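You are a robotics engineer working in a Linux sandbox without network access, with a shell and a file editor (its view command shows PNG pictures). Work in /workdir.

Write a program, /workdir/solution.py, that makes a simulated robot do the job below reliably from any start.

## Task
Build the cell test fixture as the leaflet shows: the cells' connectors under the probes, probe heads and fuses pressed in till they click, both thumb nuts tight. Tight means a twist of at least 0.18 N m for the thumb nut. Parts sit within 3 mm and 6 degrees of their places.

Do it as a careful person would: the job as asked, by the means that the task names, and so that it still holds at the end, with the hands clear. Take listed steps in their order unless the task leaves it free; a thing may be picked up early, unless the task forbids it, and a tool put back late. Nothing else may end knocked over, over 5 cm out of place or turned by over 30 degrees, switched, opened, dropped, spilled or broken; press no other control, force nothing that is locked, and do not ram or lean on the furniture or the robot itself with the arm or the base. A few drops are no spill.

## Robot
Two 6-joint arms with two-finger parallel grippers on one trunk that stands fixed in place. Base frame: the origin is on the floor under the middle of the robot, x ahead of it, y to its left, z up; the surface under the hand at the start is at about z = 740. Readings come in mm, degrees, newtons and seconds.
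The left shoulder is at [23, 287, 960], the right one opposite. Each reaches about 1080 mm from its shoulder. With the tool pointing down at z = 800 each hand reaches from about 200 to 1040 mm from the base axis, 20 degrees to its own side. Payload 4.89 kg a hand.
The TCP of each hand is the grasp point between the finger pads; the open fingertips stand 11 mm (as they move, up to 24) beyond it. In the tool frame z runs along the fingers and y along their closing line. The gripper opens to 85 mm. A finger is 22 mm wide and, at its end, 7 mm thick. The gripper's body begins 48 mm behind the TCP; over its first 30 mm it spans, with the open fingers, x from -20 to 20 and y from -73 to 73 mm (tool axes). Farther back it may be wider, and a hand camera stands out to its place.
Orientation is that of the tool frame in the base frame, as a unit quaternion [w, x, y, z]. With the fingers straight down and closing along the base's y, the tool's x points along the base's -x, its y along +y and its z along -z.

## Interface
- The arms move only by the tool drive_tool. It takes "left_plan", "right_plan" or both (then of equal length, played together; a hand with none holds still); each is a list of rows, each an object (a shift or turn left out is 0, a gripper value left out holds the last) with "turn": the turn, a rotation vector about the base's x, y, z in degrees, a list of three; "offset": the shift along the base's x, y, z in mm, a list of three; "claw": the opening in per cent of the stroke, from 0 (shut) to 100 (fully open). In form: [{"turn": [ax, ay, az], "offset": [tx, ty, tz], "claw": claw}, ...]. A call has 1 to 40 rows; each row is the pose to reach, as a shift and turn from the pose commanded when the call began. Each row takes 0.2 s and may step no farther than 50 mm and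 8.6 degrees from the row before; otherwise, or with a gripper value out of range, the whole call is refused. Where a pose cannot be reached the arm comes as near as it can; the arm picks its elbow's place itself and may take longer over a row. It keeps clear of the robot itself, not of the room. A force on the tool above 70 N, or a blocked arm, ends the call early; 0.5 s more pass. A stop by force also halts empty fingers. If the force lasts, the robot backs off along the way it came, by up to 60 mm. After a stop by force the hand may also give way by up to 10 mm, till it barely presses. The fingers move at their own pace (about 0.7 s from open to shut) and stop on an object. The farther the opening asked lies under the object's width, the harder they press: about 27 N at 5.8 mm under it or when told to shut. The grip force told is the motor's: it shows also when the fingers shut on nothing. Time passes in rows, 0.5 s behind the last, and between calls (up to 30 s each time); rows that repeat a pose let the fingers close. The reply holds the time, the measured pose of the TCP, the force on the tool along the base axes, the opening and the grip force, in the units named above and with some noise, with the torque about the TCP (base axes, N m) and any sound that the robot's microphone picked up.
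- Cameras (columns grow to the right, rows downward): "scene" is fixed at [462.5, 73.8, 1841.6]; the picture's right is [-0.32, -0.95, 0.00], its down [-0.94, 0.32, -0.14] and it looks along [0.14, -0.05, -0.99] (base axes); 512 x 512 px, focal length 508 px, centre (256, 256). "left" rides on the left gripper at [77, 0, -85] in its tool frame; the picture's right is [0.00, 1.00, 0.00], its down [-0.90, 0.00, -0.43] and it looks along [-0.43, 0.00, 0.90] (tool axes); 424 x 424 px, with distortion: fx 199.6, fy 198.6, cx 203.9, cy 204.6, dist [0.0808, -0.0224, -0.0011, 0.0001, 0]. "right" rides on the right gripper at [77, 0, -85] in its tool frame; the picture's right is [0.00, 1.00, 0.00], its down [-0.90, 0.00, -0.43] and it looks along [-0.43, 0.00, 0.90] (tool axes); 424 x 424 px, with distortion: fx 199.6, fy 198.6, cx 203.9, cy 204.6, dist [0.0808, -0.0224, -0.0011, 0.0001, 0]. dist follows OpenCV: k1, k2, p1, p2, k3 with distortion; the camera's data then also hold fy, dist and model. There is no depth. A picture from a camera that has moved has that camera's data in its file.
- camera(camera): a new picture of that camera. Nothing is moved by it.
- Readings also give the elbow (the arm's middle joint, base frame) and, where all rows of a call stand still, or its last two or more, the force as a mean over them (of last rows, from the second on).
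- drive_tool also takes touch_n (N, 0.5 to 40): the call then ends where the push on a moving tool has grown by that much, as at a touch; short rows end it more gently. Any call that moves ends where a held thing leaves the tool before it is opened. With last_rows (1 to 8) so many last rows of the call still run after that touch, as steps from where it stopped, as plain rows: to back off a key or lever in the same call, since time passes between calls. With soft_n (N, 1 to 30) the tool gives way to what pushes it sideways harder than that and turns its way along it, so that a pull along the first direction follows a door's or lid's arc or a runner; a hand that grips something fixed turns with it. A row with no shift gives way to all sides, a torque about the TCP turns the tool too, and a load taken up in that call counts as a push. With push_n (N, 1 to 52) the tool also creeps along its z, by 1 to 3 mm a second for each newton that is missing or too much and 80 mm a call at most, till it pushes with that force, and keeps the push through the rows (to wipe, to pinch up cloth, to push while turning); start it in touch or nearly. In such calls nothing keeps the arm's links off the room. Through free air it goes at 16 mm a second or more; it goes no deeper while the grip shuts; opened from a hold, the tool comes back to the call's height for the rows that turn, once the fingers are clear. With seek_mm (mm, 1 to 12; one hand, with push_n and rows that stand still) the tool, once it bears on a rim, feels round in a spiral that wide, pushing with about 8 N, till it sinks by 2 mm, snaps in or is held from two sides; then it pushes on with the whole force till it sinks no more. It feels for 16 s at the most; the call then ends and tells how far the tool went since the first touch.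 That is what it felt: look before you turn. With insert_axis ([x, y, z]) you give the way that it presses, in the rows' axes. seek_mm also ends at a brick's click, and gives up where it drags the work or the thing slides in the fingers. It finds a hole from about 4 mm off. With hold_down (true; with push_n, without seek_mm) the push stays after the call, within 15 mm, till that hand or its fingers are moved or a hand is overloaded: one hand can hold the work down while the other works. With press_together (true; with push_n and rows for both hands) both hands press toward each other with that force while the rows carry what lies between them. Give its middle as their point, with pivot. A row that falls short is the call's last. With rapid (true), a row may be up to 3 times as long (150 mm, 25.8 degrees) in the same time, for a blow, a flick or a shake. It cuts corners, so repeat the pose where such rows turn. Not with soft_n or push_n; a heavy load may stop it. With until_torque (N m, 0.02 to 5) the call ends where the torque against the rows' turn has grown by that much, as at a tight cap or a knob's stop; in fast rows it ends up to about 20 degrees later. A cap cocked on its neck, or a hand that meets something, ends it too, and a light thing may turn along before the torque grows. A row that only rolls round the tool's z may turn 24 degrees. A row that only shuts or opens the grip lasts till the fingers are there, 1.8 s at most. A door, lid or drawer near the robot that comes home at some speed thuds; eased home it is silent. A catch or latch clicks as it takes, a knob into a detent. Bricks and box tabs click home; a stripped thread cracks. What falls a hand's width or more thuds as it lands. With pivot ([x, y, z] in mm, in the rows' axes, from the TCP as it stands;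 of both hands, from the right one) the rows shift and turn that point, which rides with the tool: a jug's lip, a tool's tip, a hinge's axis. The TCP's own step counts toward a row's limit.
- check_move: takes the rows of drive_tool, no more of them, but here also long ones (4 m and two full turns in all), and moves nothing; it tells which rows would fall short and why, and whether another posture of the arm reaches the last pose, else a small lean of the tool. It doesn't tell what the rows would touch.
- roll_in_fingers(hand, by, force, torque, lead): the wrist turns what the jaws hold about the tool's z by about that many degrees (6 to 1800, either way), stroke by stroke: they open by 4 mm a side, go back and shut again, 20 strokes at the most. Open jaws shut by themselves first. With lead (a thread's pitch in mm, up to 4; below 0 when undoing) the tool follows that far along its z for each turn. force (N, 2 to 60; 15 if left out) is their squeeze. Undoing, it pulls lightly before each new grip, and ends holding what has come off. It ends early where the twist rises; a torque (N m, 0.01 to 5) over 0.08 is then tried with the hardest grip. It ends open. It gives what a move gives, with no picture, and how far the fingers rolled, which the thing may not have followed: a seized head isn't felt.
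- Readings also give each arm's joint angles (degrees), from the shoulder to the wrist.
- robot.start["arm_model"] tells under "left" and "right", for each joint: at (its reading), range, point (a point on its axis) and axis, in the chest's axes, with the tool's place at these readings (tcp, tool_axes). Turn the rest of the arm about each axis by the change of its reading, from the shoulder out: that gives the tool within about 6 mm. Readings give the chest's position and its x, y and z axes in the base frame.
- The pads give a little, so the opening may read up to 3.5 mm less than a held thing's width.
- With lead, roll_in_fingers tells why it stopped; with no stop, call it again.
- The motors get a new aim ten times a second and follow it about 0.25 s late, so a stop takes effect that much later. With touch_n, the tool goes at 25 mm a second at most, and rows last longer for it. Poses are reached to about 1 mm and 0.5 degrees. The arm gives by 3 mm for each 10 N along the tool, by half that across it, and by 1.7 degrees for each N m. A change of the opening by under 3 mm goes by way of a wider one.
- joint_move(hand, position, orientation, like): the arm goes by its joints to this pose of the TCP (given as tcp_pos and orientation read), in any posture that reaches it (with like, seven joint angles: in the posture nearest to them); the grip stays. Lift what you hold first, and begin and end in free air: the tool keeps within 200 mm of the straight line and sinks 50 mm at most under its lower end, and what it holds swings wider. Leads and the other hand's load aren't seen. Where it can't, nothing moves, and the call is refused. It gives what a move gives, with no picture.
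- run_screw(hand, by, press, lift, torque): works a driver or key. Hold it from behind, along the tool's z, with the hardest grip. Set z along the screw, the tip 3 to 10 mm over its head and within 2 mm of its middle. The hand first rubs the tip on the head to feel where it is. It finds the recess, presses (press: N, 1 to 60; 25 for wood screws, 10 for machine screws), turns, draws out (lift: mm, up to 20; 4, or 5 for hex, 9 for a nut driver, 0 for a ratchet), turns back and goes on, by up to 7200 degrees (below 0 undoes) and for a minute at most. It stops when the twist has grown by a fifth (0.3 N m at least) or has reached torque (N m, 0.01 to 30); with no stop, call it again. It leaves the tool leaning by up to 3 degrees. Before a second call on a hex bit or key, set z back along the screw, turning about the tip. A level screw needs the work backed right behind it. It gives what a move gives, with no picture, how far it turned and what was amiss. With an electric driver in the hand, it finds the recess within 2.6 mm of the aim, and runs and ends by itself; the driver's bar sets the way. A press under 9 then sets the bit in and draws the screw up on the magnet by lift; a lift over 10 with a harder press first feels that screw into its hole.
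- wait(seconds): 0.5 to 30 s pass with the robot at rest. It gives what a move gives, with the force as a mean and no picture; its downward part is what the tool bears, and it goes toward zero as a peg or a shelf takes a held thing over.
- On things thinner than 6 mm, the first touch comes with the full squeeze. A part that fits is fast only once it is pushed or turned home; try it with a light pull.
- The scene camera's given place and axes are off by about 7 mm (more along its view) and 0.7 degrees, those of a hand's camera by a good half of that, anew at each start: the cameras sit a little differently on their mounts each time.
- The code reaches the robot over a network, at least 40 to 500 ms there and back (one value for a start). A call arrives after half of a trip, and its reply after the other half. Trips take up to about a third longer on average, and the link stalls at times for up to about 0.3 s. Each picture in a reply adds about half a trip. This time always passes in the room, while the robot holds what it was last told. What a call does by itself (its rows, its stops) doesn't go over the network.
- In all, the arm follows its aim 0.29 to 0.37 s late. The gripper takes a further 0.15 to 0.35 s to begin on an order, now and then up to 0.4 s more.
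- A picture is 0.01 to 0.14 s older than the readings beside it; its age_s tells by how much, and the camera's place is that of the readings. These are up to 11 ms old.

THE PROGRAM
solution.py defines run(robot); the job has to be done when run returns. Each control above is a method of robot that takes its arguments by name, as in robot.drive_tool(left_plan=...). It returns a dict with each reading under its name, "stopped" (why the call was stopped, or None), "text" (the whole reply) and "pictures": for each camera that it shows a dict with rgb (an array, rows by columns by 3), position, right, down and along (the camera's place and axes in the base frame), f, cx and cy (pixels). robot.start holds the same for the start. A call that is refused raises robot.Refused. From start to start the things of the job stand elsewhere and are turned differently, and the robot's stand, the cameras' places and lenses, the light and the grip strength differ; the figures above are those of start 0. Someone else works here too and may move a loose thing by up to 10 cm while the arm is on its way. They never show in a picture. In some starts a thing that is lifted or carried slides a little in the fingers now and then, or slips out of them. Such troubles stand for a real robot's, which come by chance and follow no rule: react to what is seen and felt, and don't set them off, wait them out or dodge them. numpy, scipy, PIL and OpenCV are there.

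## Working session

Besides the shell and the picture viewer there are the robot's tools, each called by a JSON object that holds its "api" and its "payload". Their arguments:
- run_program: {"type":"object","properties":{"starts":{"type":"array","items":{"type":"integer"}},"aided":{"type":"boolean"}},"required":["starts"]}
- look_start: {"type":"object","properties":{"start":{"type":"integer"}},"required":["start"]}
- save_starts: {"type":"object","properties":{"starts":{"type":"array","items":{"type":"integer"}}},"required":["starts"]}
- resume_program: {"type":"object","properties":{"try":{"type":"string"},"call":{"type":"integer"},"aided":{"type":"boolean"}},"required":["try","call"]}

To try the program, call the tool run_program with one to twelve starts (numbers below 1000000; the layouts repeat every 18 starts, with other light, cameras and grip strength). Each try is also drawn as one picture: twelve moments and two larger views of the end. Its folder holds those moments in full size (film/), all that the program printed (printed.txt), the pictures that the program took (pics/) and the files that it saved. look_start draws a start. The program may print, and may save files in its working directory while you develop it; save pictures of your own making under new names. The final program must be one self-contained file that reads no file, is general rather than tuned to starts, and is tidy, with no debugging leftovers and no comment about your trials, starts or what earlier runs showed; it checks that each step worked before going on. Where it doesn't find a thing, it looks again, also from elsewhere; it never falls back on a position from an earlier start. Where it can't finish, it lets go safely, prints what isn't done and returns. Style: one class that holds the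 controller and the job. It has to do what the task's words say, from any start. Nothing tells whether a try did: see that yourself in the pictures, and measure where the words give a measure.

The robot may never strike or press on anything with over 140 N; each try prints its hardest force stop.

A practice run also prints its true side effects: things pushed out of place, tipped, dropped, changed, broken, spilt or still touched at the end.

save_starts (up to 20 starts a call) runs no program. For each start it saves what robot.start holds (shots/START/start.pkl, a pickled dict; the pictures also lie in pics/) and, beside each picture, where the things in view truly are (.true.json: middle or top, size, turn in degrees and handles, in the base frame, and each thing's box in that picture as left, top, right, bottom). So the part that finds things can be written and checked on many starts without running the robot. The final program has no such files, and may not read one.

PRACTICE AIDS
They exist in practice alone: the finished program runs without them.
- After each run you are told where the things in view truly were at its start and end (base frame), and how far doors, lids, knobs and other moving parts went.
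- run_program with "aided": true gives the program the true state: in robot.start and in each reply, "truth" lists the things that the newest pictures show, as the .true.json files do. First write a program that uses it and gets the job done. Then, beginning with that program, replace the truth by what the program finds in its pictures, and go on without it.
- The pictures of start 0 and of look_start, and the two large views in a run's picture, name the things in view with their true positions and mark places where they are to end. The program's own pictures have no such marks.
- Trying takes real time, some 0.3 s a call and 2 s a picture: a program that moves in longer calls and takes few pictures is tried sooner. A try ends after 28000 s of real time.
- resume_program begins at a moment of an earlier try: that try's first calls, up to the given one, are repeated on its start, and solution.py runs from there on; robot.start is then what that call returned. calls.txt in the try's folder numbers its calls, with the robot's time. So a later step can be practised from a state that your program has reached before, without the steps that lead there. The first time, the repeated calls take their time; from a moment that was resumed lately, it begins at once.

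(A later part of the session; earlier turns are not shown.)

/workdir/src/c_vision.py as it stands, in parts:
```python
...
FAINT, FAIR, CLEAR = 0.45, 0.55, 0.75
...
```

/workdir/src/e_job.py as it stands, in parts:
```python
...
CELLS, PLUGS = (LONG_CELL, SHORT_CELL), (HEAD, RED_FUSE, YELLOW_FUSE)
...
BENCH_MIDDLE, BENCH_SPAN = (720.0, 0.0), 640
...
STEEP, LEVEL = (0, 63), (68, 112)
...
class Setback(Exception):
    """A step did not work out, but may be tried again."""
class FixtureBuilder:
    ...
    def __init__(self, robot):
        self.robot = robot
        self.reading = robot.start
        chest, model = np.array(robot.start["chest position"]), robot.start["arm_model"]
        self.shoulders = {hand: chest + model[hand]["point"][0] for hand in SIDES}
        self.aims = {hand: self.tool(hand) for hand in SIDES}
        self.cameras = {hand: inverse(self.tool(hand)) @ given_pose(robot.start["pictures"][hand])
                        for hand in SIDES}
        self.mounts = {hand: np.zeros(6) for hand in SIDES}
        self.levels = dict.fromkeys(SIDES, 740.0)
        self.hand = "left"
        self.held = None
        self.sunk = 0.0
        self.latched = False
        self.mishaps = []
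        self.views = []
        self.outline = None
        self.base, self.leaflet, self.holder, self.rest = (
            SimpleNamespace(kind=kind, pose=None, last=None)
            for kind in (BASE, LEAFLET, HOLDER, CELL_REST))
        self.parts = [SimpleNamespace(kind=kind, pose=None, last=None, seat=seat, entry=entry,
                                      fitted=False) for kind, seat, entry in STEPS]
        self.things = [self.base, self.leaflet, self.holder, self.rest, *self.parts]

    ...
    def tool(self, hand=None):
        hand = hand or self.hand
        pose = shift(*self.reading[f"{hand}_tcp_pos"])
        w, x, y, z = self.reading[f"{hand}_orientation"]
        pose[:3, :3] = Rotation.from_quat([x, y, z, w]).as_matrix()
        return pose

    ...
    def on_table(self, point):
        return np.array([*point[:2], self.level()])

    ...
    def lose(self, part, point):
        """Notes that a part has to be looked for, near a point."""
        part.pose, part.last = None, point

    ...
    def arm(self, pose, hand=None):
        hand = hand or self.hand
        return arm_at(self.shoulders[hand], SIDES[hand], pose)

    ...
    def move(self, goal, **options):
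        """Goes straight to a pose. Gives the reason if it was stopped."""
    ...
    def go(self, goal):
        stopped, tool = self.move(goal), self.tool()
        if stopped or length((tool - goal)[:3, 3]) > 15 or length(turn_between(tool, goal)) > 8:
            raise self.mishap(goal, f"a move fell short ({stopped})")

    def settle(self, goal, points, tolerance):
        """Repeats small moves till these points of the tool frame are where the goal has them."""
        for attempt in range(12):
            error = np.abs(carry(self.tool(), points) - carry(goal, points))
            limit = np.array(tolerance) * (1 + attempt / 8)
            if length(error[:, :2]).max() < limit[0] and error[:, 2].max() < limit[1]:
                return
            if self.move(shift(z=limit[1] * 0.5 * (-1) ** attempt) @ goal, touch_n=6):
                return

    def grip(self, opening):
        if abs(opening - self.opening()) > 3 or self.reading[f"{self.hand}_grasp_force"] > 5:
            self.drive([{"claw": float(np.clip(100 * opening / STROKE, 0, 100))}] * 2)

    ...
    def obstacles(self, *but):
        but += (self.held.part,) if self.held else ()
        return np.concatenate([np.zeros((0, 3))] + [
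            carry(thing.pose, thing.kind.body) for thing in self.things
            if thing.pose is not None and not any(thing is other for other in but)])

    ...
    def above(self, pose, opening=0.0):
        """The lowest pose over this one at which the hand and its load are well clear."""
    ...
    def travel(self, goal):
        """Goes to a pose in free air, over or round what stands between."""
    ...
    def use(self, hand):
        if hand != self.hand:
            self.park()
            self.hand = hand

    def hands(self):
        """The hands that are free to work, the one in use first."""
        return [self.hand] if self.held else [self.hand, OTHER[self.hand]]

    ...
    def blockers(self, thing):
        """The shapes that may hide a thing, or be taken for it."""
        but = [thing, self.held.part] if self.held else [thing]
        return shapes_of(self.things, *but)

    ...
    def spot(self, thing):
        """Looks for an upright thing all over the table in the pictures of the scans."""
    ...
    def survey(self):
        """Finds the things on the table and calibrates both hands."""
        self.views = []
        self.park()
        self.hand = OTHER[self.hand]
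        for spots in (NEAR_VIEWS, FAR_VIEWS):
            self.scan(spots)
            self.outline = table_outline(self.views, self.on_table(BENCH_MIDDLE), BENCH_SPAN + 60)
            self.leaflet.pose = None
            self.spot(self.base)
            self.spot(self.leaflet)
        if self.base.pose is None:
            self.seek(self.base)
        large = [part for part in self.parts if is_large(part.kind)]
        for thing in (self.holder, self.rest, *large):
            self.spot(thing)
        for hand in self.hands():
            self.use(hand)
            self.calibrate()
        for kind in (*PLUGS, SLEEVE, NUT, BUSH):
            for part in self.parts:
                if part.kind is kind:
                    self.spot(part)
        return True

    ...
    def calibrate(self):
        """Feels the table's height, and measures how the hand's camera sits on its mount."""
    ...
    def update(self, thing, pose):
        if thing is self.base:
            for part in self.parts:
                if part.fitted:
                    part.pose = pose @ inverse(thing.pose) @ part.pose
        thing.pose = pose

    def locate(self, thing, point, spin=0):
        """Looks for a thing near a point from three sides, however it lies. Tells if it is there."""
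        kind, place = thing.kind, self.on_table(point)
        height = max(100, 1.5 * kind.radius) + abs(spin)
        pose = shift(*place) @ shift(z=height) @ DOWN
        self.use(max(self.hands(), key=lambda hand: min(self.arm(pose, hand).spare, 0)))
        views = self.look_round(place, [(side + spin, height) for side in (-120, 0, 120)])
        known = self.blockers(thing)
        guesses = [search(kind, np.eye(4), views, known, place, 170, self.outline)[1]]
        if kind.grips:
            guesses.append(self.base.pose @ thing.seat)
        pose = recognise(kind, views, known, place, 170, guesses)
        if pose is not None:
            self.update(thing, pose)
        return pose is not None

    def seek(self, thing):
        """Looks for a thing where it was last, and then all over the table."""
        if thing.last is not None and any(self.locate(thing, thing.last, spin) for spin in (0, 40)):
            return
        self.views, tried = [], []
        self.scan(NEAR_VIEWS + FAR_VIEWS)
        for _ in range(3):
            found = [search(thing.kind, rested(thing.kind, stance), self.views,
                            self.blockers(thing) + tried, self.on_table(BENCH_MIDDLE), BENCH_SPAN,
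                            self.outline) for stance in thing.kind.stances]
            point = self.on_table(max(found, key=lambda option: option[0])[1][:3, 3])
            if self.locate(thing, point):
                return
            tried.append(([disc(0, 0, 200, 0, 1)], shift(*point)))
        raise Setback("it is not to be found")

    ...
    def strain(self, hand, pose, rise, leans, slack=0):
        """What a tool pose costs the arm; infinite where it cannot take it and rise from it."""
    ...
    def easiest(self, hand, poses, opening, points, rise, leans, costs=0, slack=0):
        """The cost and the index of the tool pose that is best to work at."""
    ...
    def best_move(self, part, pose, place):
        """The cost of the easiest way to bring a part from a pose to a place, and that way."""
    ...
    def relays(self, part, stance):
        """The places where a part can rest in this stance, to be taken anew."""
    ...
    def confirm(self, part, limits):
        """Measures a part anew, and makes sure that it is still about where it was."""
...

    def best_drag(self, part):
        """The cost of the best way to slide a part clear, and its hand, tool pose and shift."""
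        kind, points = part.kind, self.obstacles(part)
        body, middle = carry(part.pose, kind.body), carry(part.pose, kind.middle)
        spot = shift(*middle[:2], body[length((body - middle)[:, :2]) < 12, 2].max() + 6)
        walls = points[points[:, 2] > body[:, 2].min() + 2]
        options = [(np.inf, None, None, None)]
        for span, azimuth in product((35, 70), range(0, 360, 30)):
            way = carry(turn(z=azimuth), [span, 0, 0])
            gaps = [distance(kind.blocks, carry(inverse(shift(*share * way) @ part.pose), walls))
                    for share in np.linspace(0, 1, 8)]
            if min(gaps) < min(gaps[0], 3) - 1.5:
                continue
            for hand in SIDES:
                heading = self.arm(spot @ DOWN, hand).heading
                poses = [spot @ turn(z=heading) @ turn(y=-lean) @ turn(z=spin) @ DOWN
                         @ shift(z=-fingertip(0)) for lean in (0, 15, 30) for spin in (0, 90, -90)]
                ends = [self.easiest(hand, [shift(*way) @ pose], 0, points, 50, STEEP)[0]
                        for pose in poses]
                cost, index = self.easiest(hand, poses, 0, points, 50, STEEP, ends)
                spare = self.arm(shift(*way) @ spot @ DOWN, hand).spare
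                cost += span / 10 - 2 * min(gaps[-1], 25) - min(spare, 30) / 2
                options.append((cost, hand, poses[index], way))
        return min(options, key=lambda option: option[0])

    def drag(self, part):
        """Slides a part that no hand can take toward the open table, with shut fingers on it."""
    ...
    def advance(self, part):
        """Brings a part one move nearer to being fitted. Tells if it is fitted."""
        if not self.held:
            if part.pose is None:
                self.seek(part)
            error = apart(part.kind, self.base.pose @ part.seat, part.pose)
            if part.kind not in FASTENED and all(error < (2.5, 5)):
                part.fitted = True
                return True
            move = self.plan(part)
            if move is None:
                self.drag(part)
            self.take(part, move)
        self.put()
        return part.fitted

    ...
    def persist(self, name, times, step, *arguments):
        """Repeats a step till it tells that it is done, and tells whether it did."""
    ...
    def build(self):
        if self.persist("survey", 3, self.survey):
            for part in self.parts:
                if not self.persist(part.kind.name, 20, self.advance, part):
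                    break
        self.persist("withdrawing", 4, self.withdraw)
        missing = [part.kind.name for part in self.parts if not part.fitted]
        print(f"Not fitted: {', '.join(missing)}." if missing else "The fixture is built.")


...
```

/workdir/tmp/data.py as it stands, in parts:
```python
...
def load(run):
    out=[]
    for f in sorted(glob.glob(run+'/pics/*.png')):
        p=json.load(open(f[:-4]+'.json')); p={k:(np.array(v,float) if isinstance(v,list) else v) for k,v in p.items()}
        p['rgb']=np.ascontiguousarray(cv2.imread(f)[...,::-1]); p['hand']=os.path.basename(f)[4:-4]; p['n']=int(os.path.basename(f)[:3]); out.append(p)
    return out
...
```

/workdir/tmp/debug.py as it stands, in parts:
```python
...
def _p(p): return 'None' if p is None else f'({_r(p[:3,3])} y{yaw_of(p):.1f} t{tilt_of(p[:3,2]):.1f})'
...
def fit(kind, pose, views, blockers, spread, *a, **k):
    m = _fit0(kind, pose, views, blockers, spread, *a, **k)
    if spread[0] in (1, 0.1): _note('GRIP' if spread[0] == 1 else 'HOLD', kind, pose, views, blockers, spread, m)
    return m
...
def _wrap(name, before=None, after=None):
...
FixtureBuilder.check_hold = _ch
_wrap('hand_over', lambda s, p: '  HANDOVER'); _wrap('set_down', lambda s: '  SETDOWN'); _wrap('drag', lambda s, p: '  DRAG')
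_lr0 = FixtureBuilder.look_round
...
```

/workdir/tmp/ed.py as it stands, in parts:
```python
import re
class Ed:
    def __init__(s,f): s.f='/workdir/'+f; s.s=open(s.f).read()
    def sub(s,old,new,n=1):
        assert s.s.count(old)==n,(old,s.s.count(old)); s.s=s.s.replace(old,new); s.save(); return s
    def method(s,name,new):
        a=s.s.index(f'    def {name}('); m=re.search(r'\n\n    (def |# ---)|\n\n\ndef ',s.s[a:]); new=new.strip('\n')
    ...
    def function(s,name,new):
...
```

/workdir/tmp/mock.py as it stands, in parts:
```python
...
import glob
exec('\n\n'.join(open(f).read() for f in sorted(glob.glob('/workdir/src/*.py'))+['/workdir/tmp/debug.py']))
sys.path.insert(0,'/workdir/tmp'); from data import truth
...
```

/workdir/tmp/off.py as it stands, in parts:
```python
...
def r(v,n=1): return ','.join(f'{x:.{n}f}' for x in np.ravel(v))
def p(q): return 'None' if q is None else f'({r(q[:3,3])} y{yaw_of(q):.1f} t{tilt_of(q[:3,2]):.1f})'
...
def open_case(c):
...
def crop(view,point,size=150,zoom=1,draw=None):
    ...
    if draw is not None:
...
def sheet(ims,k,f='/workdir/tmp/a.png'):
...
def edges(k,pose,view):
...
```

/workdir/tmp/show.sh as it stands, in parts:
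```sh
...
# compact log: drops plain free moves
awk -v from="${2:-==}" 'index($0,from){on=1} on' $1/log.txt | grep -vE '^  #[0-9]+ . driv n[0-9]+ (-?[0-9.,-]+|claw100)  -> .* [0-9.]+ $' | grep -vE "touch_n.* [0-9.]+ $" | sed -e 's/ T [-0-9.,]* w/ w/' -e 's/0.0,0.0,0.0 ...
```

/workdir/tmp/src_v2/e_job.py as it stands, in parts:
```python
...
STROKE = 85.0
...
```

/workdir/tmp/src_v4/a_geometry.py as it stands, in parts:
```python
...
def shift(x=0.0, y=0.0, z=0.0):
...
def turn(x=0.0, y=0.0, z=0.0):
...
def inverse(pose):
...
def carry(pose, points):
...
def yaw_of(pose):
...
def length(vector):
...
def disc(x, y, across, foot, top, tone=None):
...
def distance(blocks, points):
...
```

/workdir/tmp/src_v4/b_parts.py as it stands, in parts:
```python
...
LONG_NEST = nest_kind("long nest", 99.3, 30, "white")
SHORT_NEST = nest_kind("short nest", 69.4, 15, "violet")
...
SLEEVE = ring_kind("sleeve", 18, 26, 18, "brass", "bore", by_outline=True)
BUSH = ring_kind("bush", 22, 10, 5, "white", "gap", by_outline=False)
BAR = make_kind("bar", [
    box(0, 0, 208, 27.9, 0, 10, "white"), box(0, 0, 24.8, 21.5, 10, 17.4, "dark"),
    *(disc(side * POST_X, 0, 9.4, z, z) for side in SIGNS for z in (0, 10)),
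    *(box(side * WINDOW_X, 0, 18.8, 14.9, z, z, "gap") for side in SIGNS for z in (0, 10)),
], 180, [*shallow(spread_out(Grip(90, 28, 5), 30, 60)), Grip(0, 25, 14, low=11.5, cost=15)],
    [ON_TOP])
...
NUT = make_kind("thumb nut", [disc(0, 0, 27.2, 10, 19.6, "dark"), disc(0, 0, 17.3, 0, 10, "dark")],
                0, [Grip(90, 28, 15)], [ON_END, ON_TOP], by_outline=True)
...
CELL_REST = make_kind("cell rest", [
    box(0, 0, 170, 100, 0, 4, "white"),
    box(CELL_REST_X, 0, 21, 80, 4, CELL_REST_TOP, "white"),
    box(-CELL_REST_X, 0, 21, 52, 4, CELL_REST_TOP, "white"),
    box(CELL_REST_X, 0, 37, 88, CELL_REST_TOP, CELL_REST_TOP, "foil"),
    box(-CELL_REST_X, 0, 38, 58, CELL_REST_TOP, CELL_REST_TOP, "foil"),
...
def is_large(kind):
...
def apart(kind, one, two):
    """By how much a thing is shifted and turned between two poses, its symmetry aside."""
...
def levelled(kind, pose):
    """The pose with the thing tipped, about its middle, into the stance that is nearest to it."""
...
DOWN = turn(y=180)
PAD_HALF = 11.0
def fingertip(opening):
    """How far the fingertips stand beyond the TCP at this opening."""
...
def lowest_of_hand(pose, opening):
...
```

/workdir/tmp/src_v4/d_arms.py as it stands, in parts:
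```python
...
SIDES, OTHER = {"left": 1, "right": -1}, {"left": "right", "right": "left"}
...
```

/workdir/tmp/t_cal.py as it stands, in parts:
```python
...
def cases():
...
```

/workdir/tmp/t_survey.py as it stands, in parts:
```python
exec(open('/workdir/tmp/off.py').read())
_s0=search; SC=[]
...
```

```bash
cd /workdir && awk '/== yellow fuse/{on=1} on' runs/017_start43/log.txt | sed -e 's/ T [-0-9.,]* w/ w/' | grep -vE '^  #[0-9]+ . driv n(1[0-9]|2[0-9]|[3-9]) [-0-9.,]+  ->|claw100|search' | cut -c1-170 | head -120
```

```text
== yellow fuse at #396 t=1058.5 cpu 105
  PLAN right (90, 12.3, 21.4, 0, 13.9) open 14 lean 0/0 from (735.4,-366.2,740.1 y60.0 t0.0) 0s
  #397 r driv n2 -0.1,-0.0,8.7  -> 521.2,112.4,837.3 F -0.4,-0.8,0.6 w 34.2 0.1 
  #398 r driv n2 -0.0,-0.1,25.3  -> 520.5,112.2,863.8 F 0.6,0.4,-0.2 w 34.2 0.1 
  #401 r driv n2 claw31  -> 735.9,-366.6,817.8 F 0.6,0.8,1.0 w 26.0 0.1 
    fit yellow fuse v402 (736.8,-366.2,740.2 y65.8 t0.0) sup 0.98 d -0.7,-1.2,-0.1 rot -0.0,0.0,-5.8 err -0.2,-0.2,-0.1 yaw -0.2 tilt 0
  #403 r driv n2 1.2,0.2,-16.2  -> 736.9,-366.1,801.2 F 0.2,0.3,0.6 w 26.0 0.0 
    fit yellow fuse v404 (736.9,-365.9,740.2 y65.8 t0.0) sup 0.98 d -0.3,0.1,-0.0 rot 0.0,0.0,-0.0 err -0.1,0.1,-0.1 yaw -0.2 tilt 0
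  #405 r driv n2 0.0,0.3,-20.7 {'touch_n': 6} -> 736.9,-366.3,780.0 F -0.9,0.0,0.5 w 26.0 0.0 
  #406 r driv n2 claw0  -> 736.8,-366.2,779.9 F -0.4,0.4,-0.6 w 11.9 28.6 
    GRIP yellow fuse v407 (736.4,-366.2,740.2 y66.1 t0.2) sup 0.94 d 0.5,0.2,0.0 rot -0.0,0.0,0.0 err -0.5,-0.2,-0.1 yaw 0.1 tilt 1
  PLACE base (82.0,-44.5,21.0 y180.0 t0.0) 0s
  #409 r driv n2 1.1,-0.8,25.2  -> 739.6,-367.5,859.7 F -0.1,0.7,0.1 w 11.9 28.7 
!! yellow fuse: it slipped out of the fingers
== yellow fuse at #410 t=1080.3 cpu 106
    recognise 21s sup 0.93
  LOCATE True (655.0,-205.1,747.3 y47.4 t90.0) err 1.1,0.9,1.3 yaw 0.4 tilt 90
  PLAN none
  DRAG
  #419 r driv n2 0.2,-0.4,-34.8  -> 643.9,-194.7,804.9 F -0.1,-0.1,0.8 w 85.2 0.0 
    fit yellow fuse v420 (654.0,-205.8,747.3 y48.1 t90.0) sup 0.81 d 1.1,-0.5,-0.0 rot 0.0,0.0,-0.6 err 0.0,0.1,1.3 yaw 1.1 tilt 90
  #421 r driv n2 claw0  -> 643.9,-194.7,805.0 F 0.9,0.1,0.9 w 0.0 20.9 
  #422 r driv n2 0.0,-0.1,-16.4  -> 643.6,-194.8,789.4 F -0.6,-0.9,0.2 w 0.0 21.4 
  #423 r driv n12 0.0,0.0,0.0 {'push_n': 5} -> 643.6,-194.6,775.7 F -0.5,-0.2,4.7 w 0.0 19.2 
  #424 r driv n20 35.0,0.0,0.0 {'push_n': 6} -> 678.0,-195.4,763.9 F -2.2,0.4,4.0 w 0.0 20.9 
  #425 r driv n2 0.0,0.0,26.9  -> 677.9,-195.3,789.9 F 0.1,0.3,-0.3 w 0.0 21.1 
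!! yellow fuse: no hand could take it where it lay
== yellow fuse at #425 t=1146.9 cpu 156
  #426 r driv n2 -0.1,0.1,29.5  -> 678.0,-194.6,819.8 F 0.9,0.2,-0.1 w 0.0 21.5 
    recognise 17s sup 0.88
  LOCATE True (654.4,-205.5,749.1 y-130.7 t97.9) err 0.4,-0.9,1.1 yaw 0.3 tilt 90
  PLAN none
  DRAG
  #435 r driv n2 0.3,0.0,-34.5  -> 642.8,-194.4,806.5 F 0.2,-0.6,-0.4 w 85.1 0.0 
    fit yellow fuse v436 (653.3,-205.6,749.0 y-133.5 t97.9) sup 0.65 d 1.2,0.0,0.1 rot 0.0,0.0,2.8 err -0.2,-0.6,1.0 yaw -2.5 tilt 90
    fit yellow fuse v436 (646.3,-178.2,749.2 y-17.9 t97.9) sup 0.50 d 0.2,-0.6,-0.0 rot -0.0,-0.0,-4.1 err -1.3,2.9,1.1 yaw -66.9 tilt 90
  #437 r driv n2 claw0  -> 642.9,-194.5,806.7 F -0.3,-0.2,0.2 w 0.0 20.8 
  #438 r driv n2 0.2,-0.6,-17.1  -> 643.2,-195.6,788.6 F -0.3,-0.3,0.2 w 0.0 20.8 
  #439 r driv n12 0.0,0.0,0.0 {'push_n': 5} -> 643.3,-195.3,775.6 F -1.6,0.3,5.4 w 0.0 18.9 
  #440 r driv n20 35.0,0.0,0.0 {'push_n': 6} -> 677.5,-195.5,764.1 F -4.4,-1.6,6.3 w 0.0 20.6 
  #441 r driv n2 0.0,0.0,28.0  -> 679.4,-196.4,788.8 F 0.2,0.6,-0.7 w 0.0 20.4 
!! yellow fuse: no hand could take it where it lay
== yellow fuse at #441 t=1213.9 cpu 196
  #442 r driv n2 0.9,-0.5,30.0  -> 679.9,-197.3,819.5 F 0.1,-0.1,0.5 w 0.0 20.6 
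    recognise 15s sup 0.84
  LOCATE True (654.7,-205.6,749.2 y-129.7 t98.7) err 0.6,-0.2,0.9 yaw 0.3 tilt 90
  PLAN none
  DRAG
  #451 r driv n2 -0.1,0.7,-34.0  -> 642.7,-195.4,805.9 F 0.7,-0.2,0.5 w 85.2 0.1 
    fit yellow fuse v452 (654.0,-204.8,749.2 y-129.8 t98.7) sup 0.69 d 0.6,0.8,-0.0 rot 0.0,-0.0,0.0 err -0.1,0.5,1.0 yaw 0.2 tilt 90
    fit yellow fuse v452 (653.3,-205.7,749.1 y-133.2 t98.7) sup 0.59 d -1.8,1.6,0.0 rot -0.0,0.0,-4.8 err -0.2,0.3,0.9 yaw -3.2 tilt 90
  #453 r driv n2 claw0  -> 642.8,-195.4,805.9 F 0.5,0.6,0.6 w 0.0 23.3 
  #454 r driv n2 0.3,-0.3,-16.9  -> 643.1,-195.1,788.6 F 0.4,0.5,0.5 w 0.0 23.4 
  #455 r driv n12 0.0,0.0,0.0 {'push_n': 5} -> 643.0,-195.2,775.7 F -2.1,-0.6,4.3 w 0.0 19.2 
  #456 r driv n20 35.0,0.0,0.0 {'push_n': 6} -> 677.1,-194.7,763.9 F -5.8,-1.3,6.8 w 0.0 23.7 
  #457 r driv n2 0.0,0.0,28.2  -> 679.1,-194.7,790.0 F -1.1,0.1,-0.3 w 0.0 23.3 
!! yellow fuse: no hand could take it where it lay
== yellow fuse at #457 t=1281.0 cpu 238
  #458 r driv n2 1.0,0.0,29.5  -> 678.9,-195.4,819.6 F -0.3,0.4,-0.1 w 0.0 23.8 
    recognise 19s sup 0.79
  LOCATE True (655.3,-205.4,746.2 y-129.5 t90.0) err -0.1,-0.1,0.2 yaw 0.5 tilt 90
  PLAN none
  DRAG
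  #467 r driv n2 -0.1,0.2,-34.1  -> 643.7,-196.5,805.7 F -0.7,-0.7,-0.6 w 84.7 0.0 
    fit yellow fuse v468 (655.7,-205.3,746.3 y-128.6 t90.0) sup 0.83 d -0.4,0.1,-0.2 rot 0.0,-0.0,-0.9 err 0.2,-0.1,0.3 yaw 1.4 tilt 90
  #469 r driv n2 claw0  -> 643.6,-196.4,805.5 F -1.0,0.7,-0.5 w 0.0 23.1 
  #470 r driv n2 0.1,0.2,-17.8  -> 644.2,-196.3,787.2 F 0.0,0.5,0.0 w 0.0 23.3 
  #471 r driv n12 0.0,0.0,0.0 {'push_n': 5} -> 643.9,-196.3,775.7 F -1.3,-0.7,4.3 w 0.0 18.9 
  #472 r driv n20 35.0,0.0,0.0 {'push_n': 6} -> 679.1,-196.3,764.6 F 0.1,0.1,0.1 w 0.0 23.2 
  #473 r driv n2 0.0,0.0,25.0  -> 678.3,-195.9,789.1 F 0.7,-0.7,-0.1 w 0.0 23.4 
!! yellow fuse: no hand could take it where it lay
== yellow fuse at #473 t=1348.2 cpu 286
  #474 r driv n2 -0.4,0.2,29.6  -> 678.1,-194.9,817.9 F 0.2,0.7,-0.4 w 0.0 23.3 
    recognise 18s sup 0.70
  LOCATE True (646.6,-203.6,746.2 y-154.8 t90.0) err 0.4,-0.3,0.2 yaw 1.2 tilt 90
  PLAN none
  DRAG
  #483 r driv n2 0.2,-0.1,-34.5  -> 640.1,-189.6,805.8 F 0.4,0.0,0.5 w 85.0 0.0 
    fit yellow fuse v484 (647.1,-203.3,746.4 y-153.2 t90.0) sup 0.86 d -0.5,0.3,-0.2 rot -0.0,-0.0,-1.6 err 0.4,-0.1,0.4 yaw 2.8 tilt 90
  #485 r driv n2 claw0  -> 640.0,-189.5,805.8 F 0.5,0.0,0.3 w 0.1 23.6 
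  #486 r driv n2 0.1,-0.3,-17.9  -> 640.0,-190.8,788.2 F 0.4,0.2,-0.5 w 0.1 23.5 
  #487 r driv n12 0.0,0.0,0.0 {'push_n': 5} -> 640.2,-190.7,775.8 F -0.8,-0.8,4.8 w 0.1 19.1 
  #488 r driv n20 35.0,0.0,0.0 {'push_n': 6} -> 674.9,-191.2,774.2 F 0.0,0.2,0.1 w 0.1 23.6 
  #489 r driv n2 0.0,0.0,25.0  -> 674.8,-191.0,799.7 F 0.0,1.1,-0.7 w 0.1 23.4 
!! yellow fuse: no hand could take it where it lay
== yellow fuse at #489 t=1415.2 cpu 333
  #490 r driv n2 -0.0,0.1,19.5  -> 674.5,-191.0,819.1 F 1.1,0.4,-0.6 w 0.1 23.2 
    recognise 12s sup 0.83
  LOCATE True (659.8,-199.3,753.2 y-158.3 t90.0) err 0.2,-0.6,0.2 yaw -70.3 tilt 90
  PLAN right (90, 12.3, 21.4, 0, 13.9) open 14 lean 60/30 from (659.8,-199.3,753.2 y21.7 t90.0) 1s
  #500 r driv n2 0.1,-0.4,-30.3  -> 658.2,-163.9,810.0 F 0.2,0.4,-0.3 w 84.6 0.0 
  #501 r driv n2 claw31  -> 658.3,-163.9,810.1 F 0.0,0.6,0.0 w 26.4 0.1 
    fit yellow fuse v502 (660.3,-199.0,753.2 y15.9 t90.0) sup 0.98 d 0.2,0.5,-0.1 rot -0.2,-0.0,-0.3 err 0.6,-0.4,0.2 yaw -76.1 tilt 90
  #503 r driv n2 -0.2,11.7,-16.9  -> 657.7,-153.4,793.7 F 0.2,0.7,0.7 w 26.4 0.1 
    fit yellow fuse v504 (660.1,-200.0,752.9 y6.1 t90.0) sup 0.93 d -0.7,-0.3,0.7 rot 0.1,-0.0,0.1 err 0.4,-1.4,-0.1 yaw -85.9 tilt 90
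  #505 r driv n2 0.6,-11.3,-19.5 {'touch_n': 6} -> 659.5,-163.3,774.4 F 0.5,0.6,0.2 w 26.4 0.1 
  #506 r driv n2 -0.5,-0.9,-0.7 {'touch_n': 6} -> 658.4,-164.4,773.5 F -0.1,0.5,-0.8 w 26.4 0.0 
  #507 r driv n2 claw0  -> 658.4,-164.4,773.5 F 0.3,-0.1,0.2 w 11.8 28.8 
    GRIP yellow fuse v508 (659.9,-200.0,752.9 y173.8 t90.0) sup 0.60 d 0.1,0.0,-0.0 rot 0.0,-0.0,0.0 err 0.3,-1.3,-0.1 yaw 0.8 tilt 90
  PLACE parts holder (-25.0,0.0,14.0 y0.0 t0.0) 1s
!! yellow fuse: it slipped out of the fingers
== yellow fuse at #509 t=1469.5 cpu 349
    recognise 14s sup 0.89
  LOCATE True (641.0,-160.7,770.7 y5.0 t180.0) err -0.0,0.3,1.0 yaw 1.0 tilt 180
  PLAN right (90, 12.3, 21.4, 0, 13.9) open 14 lean 130/50 from (641.0,-160.7,770.7 y-175.0 t180.0) 10s
  #519 r driv n2 0.1,0.2,-28.7  -> 660.6,-159.2,808.4 F 0.6,-1.0,-0.5 w 85.2 0.0 
  #520 r driv n2 claw31  -> 660.6,-159.2,808.6 F -0.2,-0.4,0.2 w 26.8 0.2 
    fit yellow fuse v521 (641.3,-160.5,770.6 y-175.3 t180.0) sup 0.95 d -0.3,0.1,-0.2 rot -0.2,0.0,0.2 err 0.3,0.5,0.9 yaw 0.7 tilt 180
  #522 r driv n2 19.7,1.7,-26.5  -> 681.8,-156.3,783.0 F -0.4,-0.6,0.1 w 26.8 0.0 
    fit yellow fuse v523 (641.2,-160.3,770.7 y-176.1 t180.0) sup 0.97 d 0.2,0.2,0.0 rot -0.6,0.0,0.5 err 0.2,0.7,1.0 yaw -0.1 tilt 180
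  #524 r driv n2 -19.5,-2.1,-15.6 {'touch_n': 6} -> 661.4,-158.5,768.2 F -0.1,0.5,0.8 w 26.8 0.1 
  #525 r driv n2 -0.7,-0.3,-0.6 {'touch_n': 6} -> 660.5,-158.7,766.9 F 0.8,0.9,-0.1 w 26.8 0.1 
  #526 r driv n2 claw0  -> 660.5,-158.7,766.8 F 0.5,-0.2,0.1 w 12.1 29.2 
    GRIP yellow fuse v527 (641.3,-159.8,770.5 y-176.4 t179.8) sup 0.85 d -0.3,0.1,-0.0 rot -0.0,0.0,-0.0 err 0.3,0.1,0.8 yaw 0.6 tilt 179
  PLACE table (507.6,-72.5,752.9 y0.0 t90.0) 10s
    HOLD yellow fuse v530 (507.1,-72.7,807.5 y-117.2 t90.0) sup 0.85 d -0.0,0.0,-0.0 rot -0.0,0.0,-0.0 err -1.2,0.3,0.5 yaw 8.8 tilt 90
    HOLD yellow fuse v532 (508.4,-73.5,760.9 y-25.1 t89.8) sup 0.80 d -0.0,0.0,-0.0 rot -0.0,0.0,0.0 err -0.9,-0.5,-0.1 yaw -56.1 tilt 90
  #533 r driv n2 -0.4,0.5,-3.5 {'touch_n': 6} -> 510.9,-73.4,777.2 F 0.2,0.5,0.0 w 12.1 29.3 
  #534 r driv n9 0.0,0.0,0.0 {'push_n': 5} -> 511.3,-73.4,772.4 F -1.1,-1.8,3.2 w 12.1 28.9 
  LEFT 0.3
```

```bash
cd /workdir && sed -n '391,402p;411,422p;431,447p;455,535p' runs/017_start42/log.txt | sed -e 's/ T [-0-9.,]* w/ w/' | grep -vE '^  #[0-9]+ . driv n(1[0-9]|2[0-9]|[3-9]) [-0-9.,]+  ->|claw100|search' | cut -c1-200
```

```text
  LOCATE True (827.1,338.3,743.9 y-3.8 t0.0) err 0.1,0.3,0.3 yaw 0.2 tilt 0
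  PLAN left (90, 37.0, 1.6, -26.4, -0.6) open 7 lean 20/20 from (827.1,338.3,743.9 y-3.8 t0.0) 0s
  #323 l driv n2 -0.4,-0.1,-31.5  -> 805.3,339.0,809.5 F 0.2,0.1,0.0 w 85.2 0.1 
  #324 l driv n2 claw52  -> 805.3,338.9,809.9 F 0.0,-0.8,-0.4 w 44.3 0.1 
    fit long cell v325 (827.2,338.4,744.1 y-3.6 t0.0) sup 0.94 d 0.0,0.1,-0.2 rot 0.1,-0.0,-0.2 err 0.2,0.4,0.5 yaw 0.4 tilt 0
  #326 l driv n2 5.7,0.1,-24.6  -> 809.7,338.3,785.5 F 0.6,0.1,1.0 w 44.3 0.0 
    fit long cell v327 (827.2,338.1,744.2 y-3.7 t0.0) sup 0.90 d 0.0,-0.3,-0.2 rot -0.0,-0.0,0.1 err 0.2,0.1,0.7 yaw 0.3 tilt 0
  #328 l driv n2 -5.1,0.7,-15.6 {'touch_n': 6} -> 807.5,338.8,778.3 F 0.0,0.3,0.4 w 44.3 0.1 stopped in row 1 (left hand): the force on the tool changed by as much as was asked; the commanded pose now
  #329 l driv n2 -2.7,0.8,-9.3 {'touch_n': 6} -> 807.3,338.8,778.3 F -0.9,-0.5,2.4 w 44.3 0.1 stopped in row 2 (left hand): the force on the tool changed by as much as was asked; the commanded pose no
  #330 l driv n2 2.4,-0.5,7.2  -> 810.4,338.4,785.4 F -0.1,0.1,0.6 w 44.3 0.0 
!! long cell: the fingers did not close on it
  LOCATE True (827.2,338.2,744.0 y-3.8 t0.0) err 0.2,0.2,0.5 yaw 0.2 tilt 0
  PLAN left (90, 37.0, 1.6, -26.4, -0.6) open 7 lean 20/20 from (827.2,338.2,744.0 y-3.8 t0.0) 0s
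  #340 l driv n2 -0.2,-0.2,-31.1  -> 805.5,341.8,807.7 F 0.3,0.0,-0.5 w 85.1 0.0 
  #341 l driv n2 claw52  -> 805.6,341.8,807.5 F -0.3,0.3,0.2 w 44.4 0.1 
    fit long cell v342 (827.3,338.3,744.1 y-3.7 t0.0) sup 0.92 d -0.0,0.2,-0.1 rot 0.0,-0.0,-0.1 err 0.3,0.3,0.5 yaw 0.3 tilt 0
  #343 l driv n2 5.6,-1.3,-23.4  -> 810.4,338.2,782.9 F 0.6,0.7,0.4 w 44.4 0.1 
    fit long cell v344 (827.3,338.2,744.2 y-3.8 t0.0) sup 0.98 d -0.0,-0.2,-0.1 rot -0.0,-0.0,0.0 err 0.3,0.2,0.7 yaw 0.2 tilt 0
  #345 l driv n2 -5.3,0.8,-14.3 {'touch_n': 6} -> 808.4,338.7,778.2 F 0.0,-0.7,1.3 w 44.4 0.1 stopped in row 2 (left hand): the force on the tool changed by as much as was asked; the commanded pose no
  #346 l driv n2 -3.5,0.9,-9.2 {'touch_n': 6} -> 808.3,338.7,778.1 F -0.2,-0.5,1.3 w 44.4 0.2 stopped in row 2 (left hand): the force on the tool changed by as much as was asked; the commanded pose no
  #347 l driv n2 2.1,-0.5,4.8  -> 810.1,337.5,782.5 F 0.2,-0.3,0.1 w 44.4 0.1 
!! long cell: the fingers did not close on it
  LOCATE True (827.1,338.1,744.0 y-3.8 t0.0) err 0.1,0.1,0.4 yaw 0.2 tilt 0
  PLAN left (90, 37.0, 1.6, -26.4, -0.6) open 7 lean 20/20 from (827.1,338.1,744.0 y-3.8 t0.0) 0s
  #357 l driv n2 0.0,-0.4,-30.5  -> 803.9,340.7,810.2 F -0.5,-1.1,0.6 w 84.8 0.0 
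  #358 l driv n2 claw52  -> 804.0,340.7,810.4 F 0.4,0.8,0.3 w 44.3 0.0 
    fit long cell v359 (827.3,338.7,744.1 y-3.6 t0.0) sup 0.94 d -0.1,0.5,-0.2 rot 0.0,0.0,-0.1 err 0.3,0.7,0.6 yaw 0.4 tilt 0
  #360 l driv n2 6.5,-0.5,-24.8  -> 808.8,339.8,785.9 F -0.5,0.1,0.7 w 44.3 0.0 
    fit long cell v361 (826.9,338.2,744.0 y-3.7 t0.0) sup 0.99 d 0.3,-0.5,0.2 rot -0.0,-0.0,0.1 err -0.1,0.2,0.5 yaw 0.3 tilt 0
  #362 l driv n2 -4.9,-0.1,-16.0 {'touch_n': 6} -> 807.1,339.3,778.1 F -0.4,1.4,2.5 w 43.5 0.0 stopped in row 2 (left hand): the force on the tool changed by as much as was asked; the commanded pose n
  #363 l driv n2 -2.5,0.3,-9.3 {'touch_n': 6} -> 805.3,339.1,771.2 F 1.3,1.1,4.2 w 44.2 0.5 
  #364 l driv n2 -0.4,0.3,-2.1 {'touch_n': 6} -> 805.2,339.0,771.2 F -0.2,2.2,1.4 w 44.0 0.1 stopped in row 2 (left hand): the force on the tool changed by as much as was asked; the commanded pose now
  #365 l driv n2 claw0  -> 805.8,338.4,772.3 F -0.8,0.9,5.0 w 36.3 22.6 
    GRIP long cell v366 (827.6,336.8,743.9 y-3.6 t0.7) sup 0.65 d -0.8,0.1,-0.1 rot 0.0,0.0,-0.1 err 0.6,-0.2,0.3 yaw -0.6 tilt 0
  PLACE base (-45.0,9.5,27.0 y90.0 t0.0) 0s
!! long cell: it slipped out of the fingers
  LOCATE True (793.5,265.4,743.6 y-12.8 t0.0) err 0.5,-0.6,0.1 yaw 0.2 tilt 0
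  PLAN left (90, 37.0, 1.6, -26.4, -0.6) open 14 lean 30/30 from (793.5,265.4,743.6 y-12.8 t0.0) 5s
  #377 l driv n2 0.5,-0.0,-31.4  -> 760.9,273.6,810.3 F -0.1,0.2,-0.7 w 85.2 0.0 
  #378 l driv n2 claw60  -> 760.9,273.7,810.3 F -0.2,-0.3,-0.2 w 51.3 0.0 
    fit long cell v379 (794.9,265.2,742.9 y-13.0 t0.0) sup 0.94 d -0.9,0.1,1.3 rot 0.1,0.0,0.2 err 1.9,-0.8,-0.6 yaw 0.0 tilt 0
  #380 l driv n2 -7.4,1.5,-26.2  -> 751.3,274.7,783.5 F -0.5,1.1,-0.7 w 51.3 0.2 
    fit long cell v381 (796.6,264.8,742.7 y-13.0 t0.0) sup 0.87 d -1.4,-0.0,1.0 rot 0.0,0.0,0.0 err 3.6,-1.2,-0.8 yaw 0.0 tilt 0
  #382 l driv n2 11.8,-2.4,-15.6 {'touch_n': 6} -> 764.2,271.1,770.5 F -0.4,0.9,1.6 w 51.3 0.1 
  #383 l driv n2 0.6,0.5,-1.7 {'touch_n': 6} -> 764.5,272.2,769.4 F -2.9,0.2,5.8 w 51.8 2.1 
  #384 l driv n2 0.2,-0.0,-1.8 {'touch_n': 6} -> 765.2,273.2,769.0 F -3.7,2.2,8.6 w 53.1 2.4 
  #385 l driv n2 -0.2,-0.5,-0.2 {'touch_n': 6} -> 765.2,272.9,768.9 F -4.1,4.0,10.4 w 53.7 3.4 
  #386 l driv n2 -0.2,-0.4,-1.7 {'touch_n': 6} -> 765.4,273.1,768.7 F -5.1,4.3,13.7 w 53.8 4.6 
  #387 l driv n2 -0.3,-0.5,0.1 {'touch_n': 6} -> 765.3,273.2,768.6 F -5.2,5.0,14.5 w 54.4 5.2 
  #388 l driv n2 -0.2,-0.5,-1.7 {'touch_n': 6} -> 765.2,272.7,768.6 F -6.8,6.8,17.6 w 55.2 6.8 
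  #389 l driv n2 -0.2,-0.3,0.3 {'touch_n': 6} -> 765.1,271.8,768.6 F -7.0,6.6,17.8 w 54.6 6.9 
  #390 l driv n2 claw0  -> 763.9,274.2,771.6 F -10.2,13.1,23.2 w 37.3 22.7 
    GRIP long cell v391 (796.3,266.2,742.3 y-12.6 t0.6) sup 0.36 d 0.7,-1.1,0.1 rot 0.0,0.2,0.1 err 1.3,0.1,-2.3 yaw 3.4 tilt 1
  PLACE table (427.5,-147.5,740.1 y-103.0 t0.0) 5s
    HOLD long cell v396 (427.1,-148.7,791.4 y-103.0 t0.1) sup 0.23 d -0.0,0.1,-0.0 rot 0.0,0.0,0.0 err 1.1,-2.7,-0.1 yaw 3.0 tilt 3
  SLID 5.7,0.0,2.9 0.0,10.8,0.1 err 1.8,0.3,-5.5 yaw 2.9 tilt 3
!! long cell: it has slid in the fingers
  PLACE table (427.5,-147.5,740.1 y-103.0 t0.0) 5s
  #397 l driv n2 -0.2,-0.6,14.9  -> 433.8,-115.8,835.9 F 0.9,0.7,-0.5 w 36.8 21.8 
    HOLD long cell v399 (427.5,-147.6,794.1 y-103.1 t0.1) sup 0.70 d -0.0,0.0,-0.0 rot 0.0,0.0,0.0 err 1.5,-0.6,-5.4 yaw 2.9 tilt 8
    HOLD long cell v401 (427.7,-148.4,749.1 y-103.2 t0.2) sup 0.69 d 0.0,0.0,0.0 rot 0.0,0.0,0.0 err 1.7,-0.4,-4.4 yaw 2.8 tilt 8
  #402 l driv n2 -0.2,0.4,-4.0 {'touch_n': 6} -> 436.9,-112.3,771.7 F 0.9,-0.4,-0.6 w 36.8 21.5 
  #403 l driv n9 0.0,0.0,0.0 {'push_n': 5} -> 436.8,-112.8,767.8 F -0.4,0.0,4.2 w 36.8 21.8 
  LEFT -0.3
  #404 l driv n2 claw53  -> 436.8,-112.8,767.8 F 0.4,-0.9,0.1 w 45.6 0.0 
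  #405 l driv n2 3.5,15.2,19.9  -> 441.0,-96.6,785.1 F 0.4,0.4,-0.1 w 45.6 0.1 
== long cell at #405 t=1374.6 cpu 727
  PLAN right (90, 37.0, 1.6, 0, -0.6) open 14 lean 0/0 from (427.5,-147.5,740.1 y-103.0 t0.0) 0s
  #406 l driv n2 0.3,0.5,33.1  -> 439.4,-97.3,820.0 F -0.8,0.5,0.6 w 45.6 0.1 
  #411 r driv n2 claw60  -> 427.2,-147.9,808.3 F -0.6,0.2,-1.6 w 51.5 0.0 
    fit long cell v412 (427.2,-148.1,740.0 y-106.2 t0.0) sup 0.97 d 0.6,0.1,0.1 rot 0.0,-0.0,3.2 err 0.2,-0.1,0.5 yaw -0.2 tilt 0
  #413 r driv n2 -0.1,-0.4,-31.5  -> 427.3,-147.9,777.1 F 0.4,-1.1,-0.5 w 51.5 0.0 
    fit long cell v414 (427.7,-147.8,739.6 y-106.2 t0.0) sup 0.98 d -0.4,-0.4,0.5 rot 0.0,0.0,0.0 err 0.7,0.2,0.0 yaw -0.2 tilt 0
  #415 r driv n2 0.4,0.2,-13.7 {'touch_n': 6} -> 427.9,-147.0,762.4 F -0.8,0.2,0.8 w 51.5 0.0 
  #416 r driv n2 -0.1,-0.4,-0.5 {'touch_n': 6} -> 428.0,-146.8,761.6 F -0.8,-0.1,-0.1 w 51.5 0.1 
  #417 r driv n2 claw0  -> 427.9,-147.0,762.8 F -2.7,0.5,4.2 w 37.0 22.7 
    GRIP long cell v418 (427.7,-147.7,739.6 y-106.4 t0.1) sup 0.96 d -0.1,0.0,-0.1 rot 0.0,0.1,0.2 err -0.3,0.3,0.1 yaw -0.4 tilt 0
  PLACE base (-45.0,9.5,27.0 y90.0 t0.0) 0s
    HOLD long cell v423 (565.8,-11.5,795.7 y-178.0 t0.2) sup 0.89 d -0.0,0.0,0.0 rot 0.0,0.0,0.0 err -0.2,0.5,0.2 yaw 0.0 tilt 0
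    fit base v423 (572.9,33.2,739.9 y91.4 t0.0) sup 0.94 d -0.2,-0.3,0.3 rot 0.0,0.0,0.5 err -0.1,0.2,-0.1 yaw -0.6 tilt 0
  #424 r driv n2 -0.7,-0.5,-14.5  -> 565.7,-12.6,804.4 F 0.3,-0.6,0.4 w 37.0 23.1 
    HOLD long cell v425 (565.0,-12.6,781.2 y-178.5 t0.1) sup 0.91 d -0.0,0.0,-0.0 rot 0.0,0.0,0.0 err 0.0,-0.6,-0.3 yaw -0.5 tilt 0
    fit base v425 (573.1,33.0,740.1 y91.4 t0.0) sup 0.88 d -0.2,-0.2,-0.2 rot 0.0,0.0,0.0 err 0.1,-0.0,0.1 yaw -0.6 tilt 0
  #426 r driv n2 -0.1,0.1,-4.0 {'touch_n': 6} -> 564.7,-11.1,800.1 F -0.6,0.1,-1.6 w 37.0 22.9 
  #427 r driv n2 0.3,-0.6,-2.1 {'touch_n': 6} -> 564.7,-12.5,796.8 F 0.2,0.4,-0.4 w 37.0 22.8 
  #428 r driv n2 0.3,0.1,3.0 {'touch_n': 6} -> 565.8,-12.5,800.9 F -0.3,0.3,-0.6 w 37.0 22.8 
  #429 r driv n12 0.0,0.0,0.0 {'push_n': 5} -> 565.8,-12.1,789.7 F -1.0,-1.0,4.6 w 37.0 22.8 
  LEFT -0.5
  #430 r driv n2 claw53  -> 565.8,-12.2,789.8 F 0.1,-0.2,-0.5 w 45.4 0.0 
  #431 r driv n2 -0.0,-0.1,20.6  -> 566.6,-12.7,808.6 F 0.2,0.2,0.2 w 45.4 0.1 
    fit long cell v432 (565.3,-12.4,766.3 y-179.1 t0.0) sup 0.99 d -0.7,-0.2,0.8 rot 0.0,-0.0,0.5 err 0.3,-0.4,-0.3 yaw -0.1 tilt 0
== short cell at #432 t=1426.0 cpu 734
  PLAN left (90, 37.9, 1.6, 0, -0.6) open 14 lean 0/0 from (817.4,212.0,754.0 y-2.4 t0.0) 0s
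  #433 r driv n2 0.4,-0.2,8.3  -> 566.7,-12.6,816.3 F 0.4,-0.2,-0.2 w 45.4 0.1 
  #438 l driv n2 claw61  -> 819.2,213.5,814.8 F -0.7,0.7,0.3 w 51.9 0.0 
    fit short cell v439 (818.0,209.0,754.2 y175.6 t0.0) sup 0.49 d -0.7,-3.0,-0.2 rot -0.4,0.0,-178.0 err 1.0,12.0,2.6 yaw 179.6 tilt 24
    fit short cell v439 (816.1,195.9,754.7 y-2.7 t0.0) sup 0.59 d -0.3,-1.6,-0.7 rot 0.0,-0.0,0.4 err -0.9,-1.1,3.2 yaw 1.3 tilt 24
```

```bash
cd /workdir && python3 - <<'E'
exec(open('tmp/ed.py').read())
e=Ed('src/e_job.py')
e.method('best_drag','''
    def pusher(self, part, lane, span):
        """The cost, hand and tool pose that are best to push a part along a lane's x axis."""
        body, way = carry(part.pose, part.kind.body), span * lane[:3, 0]
        local, points = carry(inverse(lane), body), self.obstacles(part)
        local = local[np.abs(local[:, 1]) < PAD_HALF]
        swept = np.concatenate([body, *(points - share * way for share in np.linspace(0, 1, 5))])
        heights = np.arange(body[:, 2].min() + 1, local[:, 2].max() - 1.5, 4)
        options = []
        for hand in SIDES:
            outward, poses, costs = turn(z=self.arm(lane @ DOWN, hand).heading), [], []
            for height, lean, spin in product(heights, (0, 25), range(0, 360, 90)):
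                pose = turn(*-lean * outward[:3, 1]) @ turn(z=yaw_of(lane) + spin) @ DOWN
                tip = carry(lane, [local[:, 0].min() - (11.5 if spin % 180 else 15), 0, 0])
                pose = shift(*tip) @ pose @ shift(z=-fingertip(0))
                poses.append(shift(z=height - lowest_of_hand(pose, 0)) @ pose)
                costs.append(2 * (height - heights[0]) + 5 * (spin % 180 == 0)
                             + self.strain(hand, shift(*way) @ poses[-1], 50, STEEP))
            cost, index = self.easiest(hand, poses, 0, swept, 50, STEEP, costs)
            options.append((cost, hand, poses[index]))
        return min(options, key=lambda option: option[0])

    def best_nudge(self, part):
        """The cost of the best way to push a part clear, and its hand, tool pose and shift."""
        kind, points = part.kind, self.obstacles(part)
        walls = points[points[:, 2] > carry(part.pose, kind.body)[:, 2].min() + 2]
        relay = next(self.relays(part, levelled(kind, part.pose)))
        options = []
        for span, azimuth in product((40, 70), yaw_of(part.pose) + np.arange(0, 360, 15)):
            lane = shift(*carry(part.pose, kind.middle)[:2]) @ turn(z=azimuth)
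            poses = [shift(*far * lane[:3, 0]) @ part.pose for far in np.linspace(0, span - 4, 8)]
            gaps = [distance(kind.blocks, carry(inverse(pose), walls)) for pose in poses]
            if min(gaps) > min(gaps[0], 3) - 1.5:
                options.append((span / 5 + 25 - min(gaps[-1], 25), lane, span, poses[-1]))
        best = np.inf, None, None, None
        for least, lane, span, end in sorted(options, key=lambda option: option[0]):
            cost, hand, pose = self.pusher(part, lane, span) if least < best[0] else best[:3]
            if least + cost < best[0]:
                cost += least + min(self.best_move(part, end, relay)[0], 150)
                if cost < best[0]:
                    best = cost, hand, pose, span * lane[:3, 0]
        return best
''')
e.method('drag','''
    def nudge(self, part):
        """Pushes a part that no hand can take toward open ground, with shut fingers behind it."""
        cost, hand, pose, way = self.best_nudge(part)
        if cost < np.inf:
            self.use(hand)
            self.travel(self.above(pose, STROKE / 2))
            self.confirm(part, (2.5, 6))
            self.grip(0)
            self.mishaps.append(pose)
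            if not self.move(shift(z=1) @ pose, touch_n=4):
                self.settle(pose, np.array([[0, 0, 20]]), (1.5, 0.6))
                self.move(shift(*way) @ pose, touch_n=8)
                self.go(shift(*-4 * way / length(way)) @ self.tool())
            self.go(shift(z=30) @ self.tool())
            part.pose = shift(*way) @ part.pose
        self.lose(part, part.pose[:3, 3])
        raise Setback("no hand could take it where it lay")
''')
e.sub("self.drag(part)","self.nudge(part)")
e.sub('''            if self.move(shift(z=limit[1] * 0.5 * (-1) ** attempt) @ goal, touch_n=6):
                return
''','''            touching = length(self.reading[f"{self.hand}_force"]) > 5
            if touching or self.move(shift(z=limit[1] * 0.5 * (-1) ** attempt) @ goal, touch_n=6):
                return
''')
e.sub('''        large = [part for part in self.parts if is_large(part.kind)]
        for thing in (self.holder, self.rest, *large):
            self.spot(thing)
        for hand in self.hands():
            self.use(hand)
            self.calibrate()
        for kind in (*PLUGS, SLEEVE, NUT, BUSH):
''','''        self.spot(self.holder)
        for hand in self.hands():
            self.use(hand)
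            self.calibrate()
        self.spot(self.rest)
        for kind in (LONG_NEST, SHORT_NEST, *CELLS, BAR, *PLUGS, SLEEVE, NUT, BUSH):
''')
e.sub('''        known = self.blockers(thing)
        guesses =''','''        for other in (self.base, self.holder, self.rest):
            if other is not thing and other.pose is not None:
                match = fit(other.kind, other.pose, views, self.blockers(other), [4, 4, 0, 0, 0, 4])
                if match.support > FAINT and match.count > 300:
                    self.update(other, match.pose)
        known = self.blockers(thing)
        guesses =''')
e.sub("        self.views, tried = [], []\n","        self.views = []\n")
e.sub('''self.blockers(thing) + tried, self.on_table(BENCH_MIDDLE), BENCH_SPAN,
                            self.outline) for stance in thing.kind.stances]''','''self.blockers(thing) + self.searched, self.on_table(BENCH_MIDDLE),
                            BENCH_SPAN, self.outline) for stance in thing.kind.stances]''')
e.sub('''            tried.append(([disc(0, 0, 200, 0, 1)], shift(*point)))
''','''            self.searched = [*self.searched[-8:], ([disc(0, 0, 200, 0, 1)], shift(*point))]
''')
e.sub('''        self.mishaps = []
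        self.views = []
''','''        self.mishaps = []
        self.searched = []
        self.views = []
''')
e.sub('''        self.mishaps = []
        for _ in range(times):''','''        self.mishaps, self.searched = [], []
        for _ in range(times):''')
e.sub("self.persist(part.kind.name, 20,","self.persist(part.kind.name, 30,")
d=open('tmp/debug.py').read().replace("_wrap('drag', lambda s, p: '  DRAG')","_wrap('best_nudge', None, lambda s, o, p: f'  DRAG {o[0]:.0f} {o[1]} {_p(o[2])} {o[3]} {_tm.process_time() - s._t:.0f}s')")
open('tmp/debug.py','w').write(d)
E
cat > tmp/t_rest.py <<'E'
exec(open('/workdir/tmp/off.py').read())
ims=[]
for c in [c for c in pickle.load(open('/workdir/runs/017_start42/cases.pkl','rb')) if c['part'] in (6,7)][::3]:
    s,part,views,true=open_case(c)
    m=fit(CELL_REST,s.rest.pose,views,s.blockers(s.rest),[4,4,0,0,0,4]); print(c['n'],p(s.rest.pose),p(m.pose),m.support,m.count)
    for o in (s.base,s.holder): q=fit(o.kind,o.pose,views,s.blockers(o),[4,4,0,0,0,4]); print('   ',o.kind.name,r(apart(o.kind,o.pose,q.pose)),q.support,q.count)
    v=views[len(ims)%3]; ims.append(crop(v,m.pose[:3,3],250,2,edges(CELL_REST,m.pose,v)))
sheet(ims[:6],3)
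E
python3 tmp/t_rest.py
```

```text
145 (822.8,253.5,740.0 y87.5 t0.0) (819.6,254.9,740.0 y87.2 t0.0) 0.6889952153110048 1463
    base 0.4,0.5 0.05 20
    parts holder 0.0,0.0 0.0 20
193 (822.8,253.5,740.0 y87.5 t0.0) (820.0,255.7,740.0 y87.0 t0.0) 0.6576500422654269 1183
    base 0.0,0.0 0.0 20
    parts holder 0.0,0.0 0.0 20
241 (822.8,253.5,740.0 y87.5 t0.0) (820.6,256.4,740.0 y86.9 t0.0) 0.681468830059778 1171
    base 0.0,0.0 0.0 20
    parts holder 0.0,0.0 0.0 20
289 (822.8,253.5,740.0 y87.5 t0.0) (820.8,255.9,740.0 y86.8 t0.0) 0.48917748917748916 1155
    base 0.0,0.0 0.0 20
    parts holder 0.0,0.0 0.0 20
338 (822.8,253.5,740.0 y87.5 t0.0) (820.9,256.9,740.0 y86.6 t0.0) 0.5931232091690545 1396
    base 0.0,0.0 0.0 20
    parts holder 0.0,0.0 0.0 20
446 (822.8,253.5,740.0 y87.5 t0.0) (820.9,257.1,740.0 y86.6 t0.0) 0.6699239956568946 1842
    base 0.5,1.1 0.7735849056603774 53
    parts holder 0.0,0.0 0.0 20
495 (822.8,253.5,740.0 y87.5 t0.0) (821.4,256.4,740.0 y86.7 t0.0) 0.6330891330891331 1638
    base 0.5,0.7 0.8257575757575758 132
    parts holder 0.0,0.0 0.0 20
```

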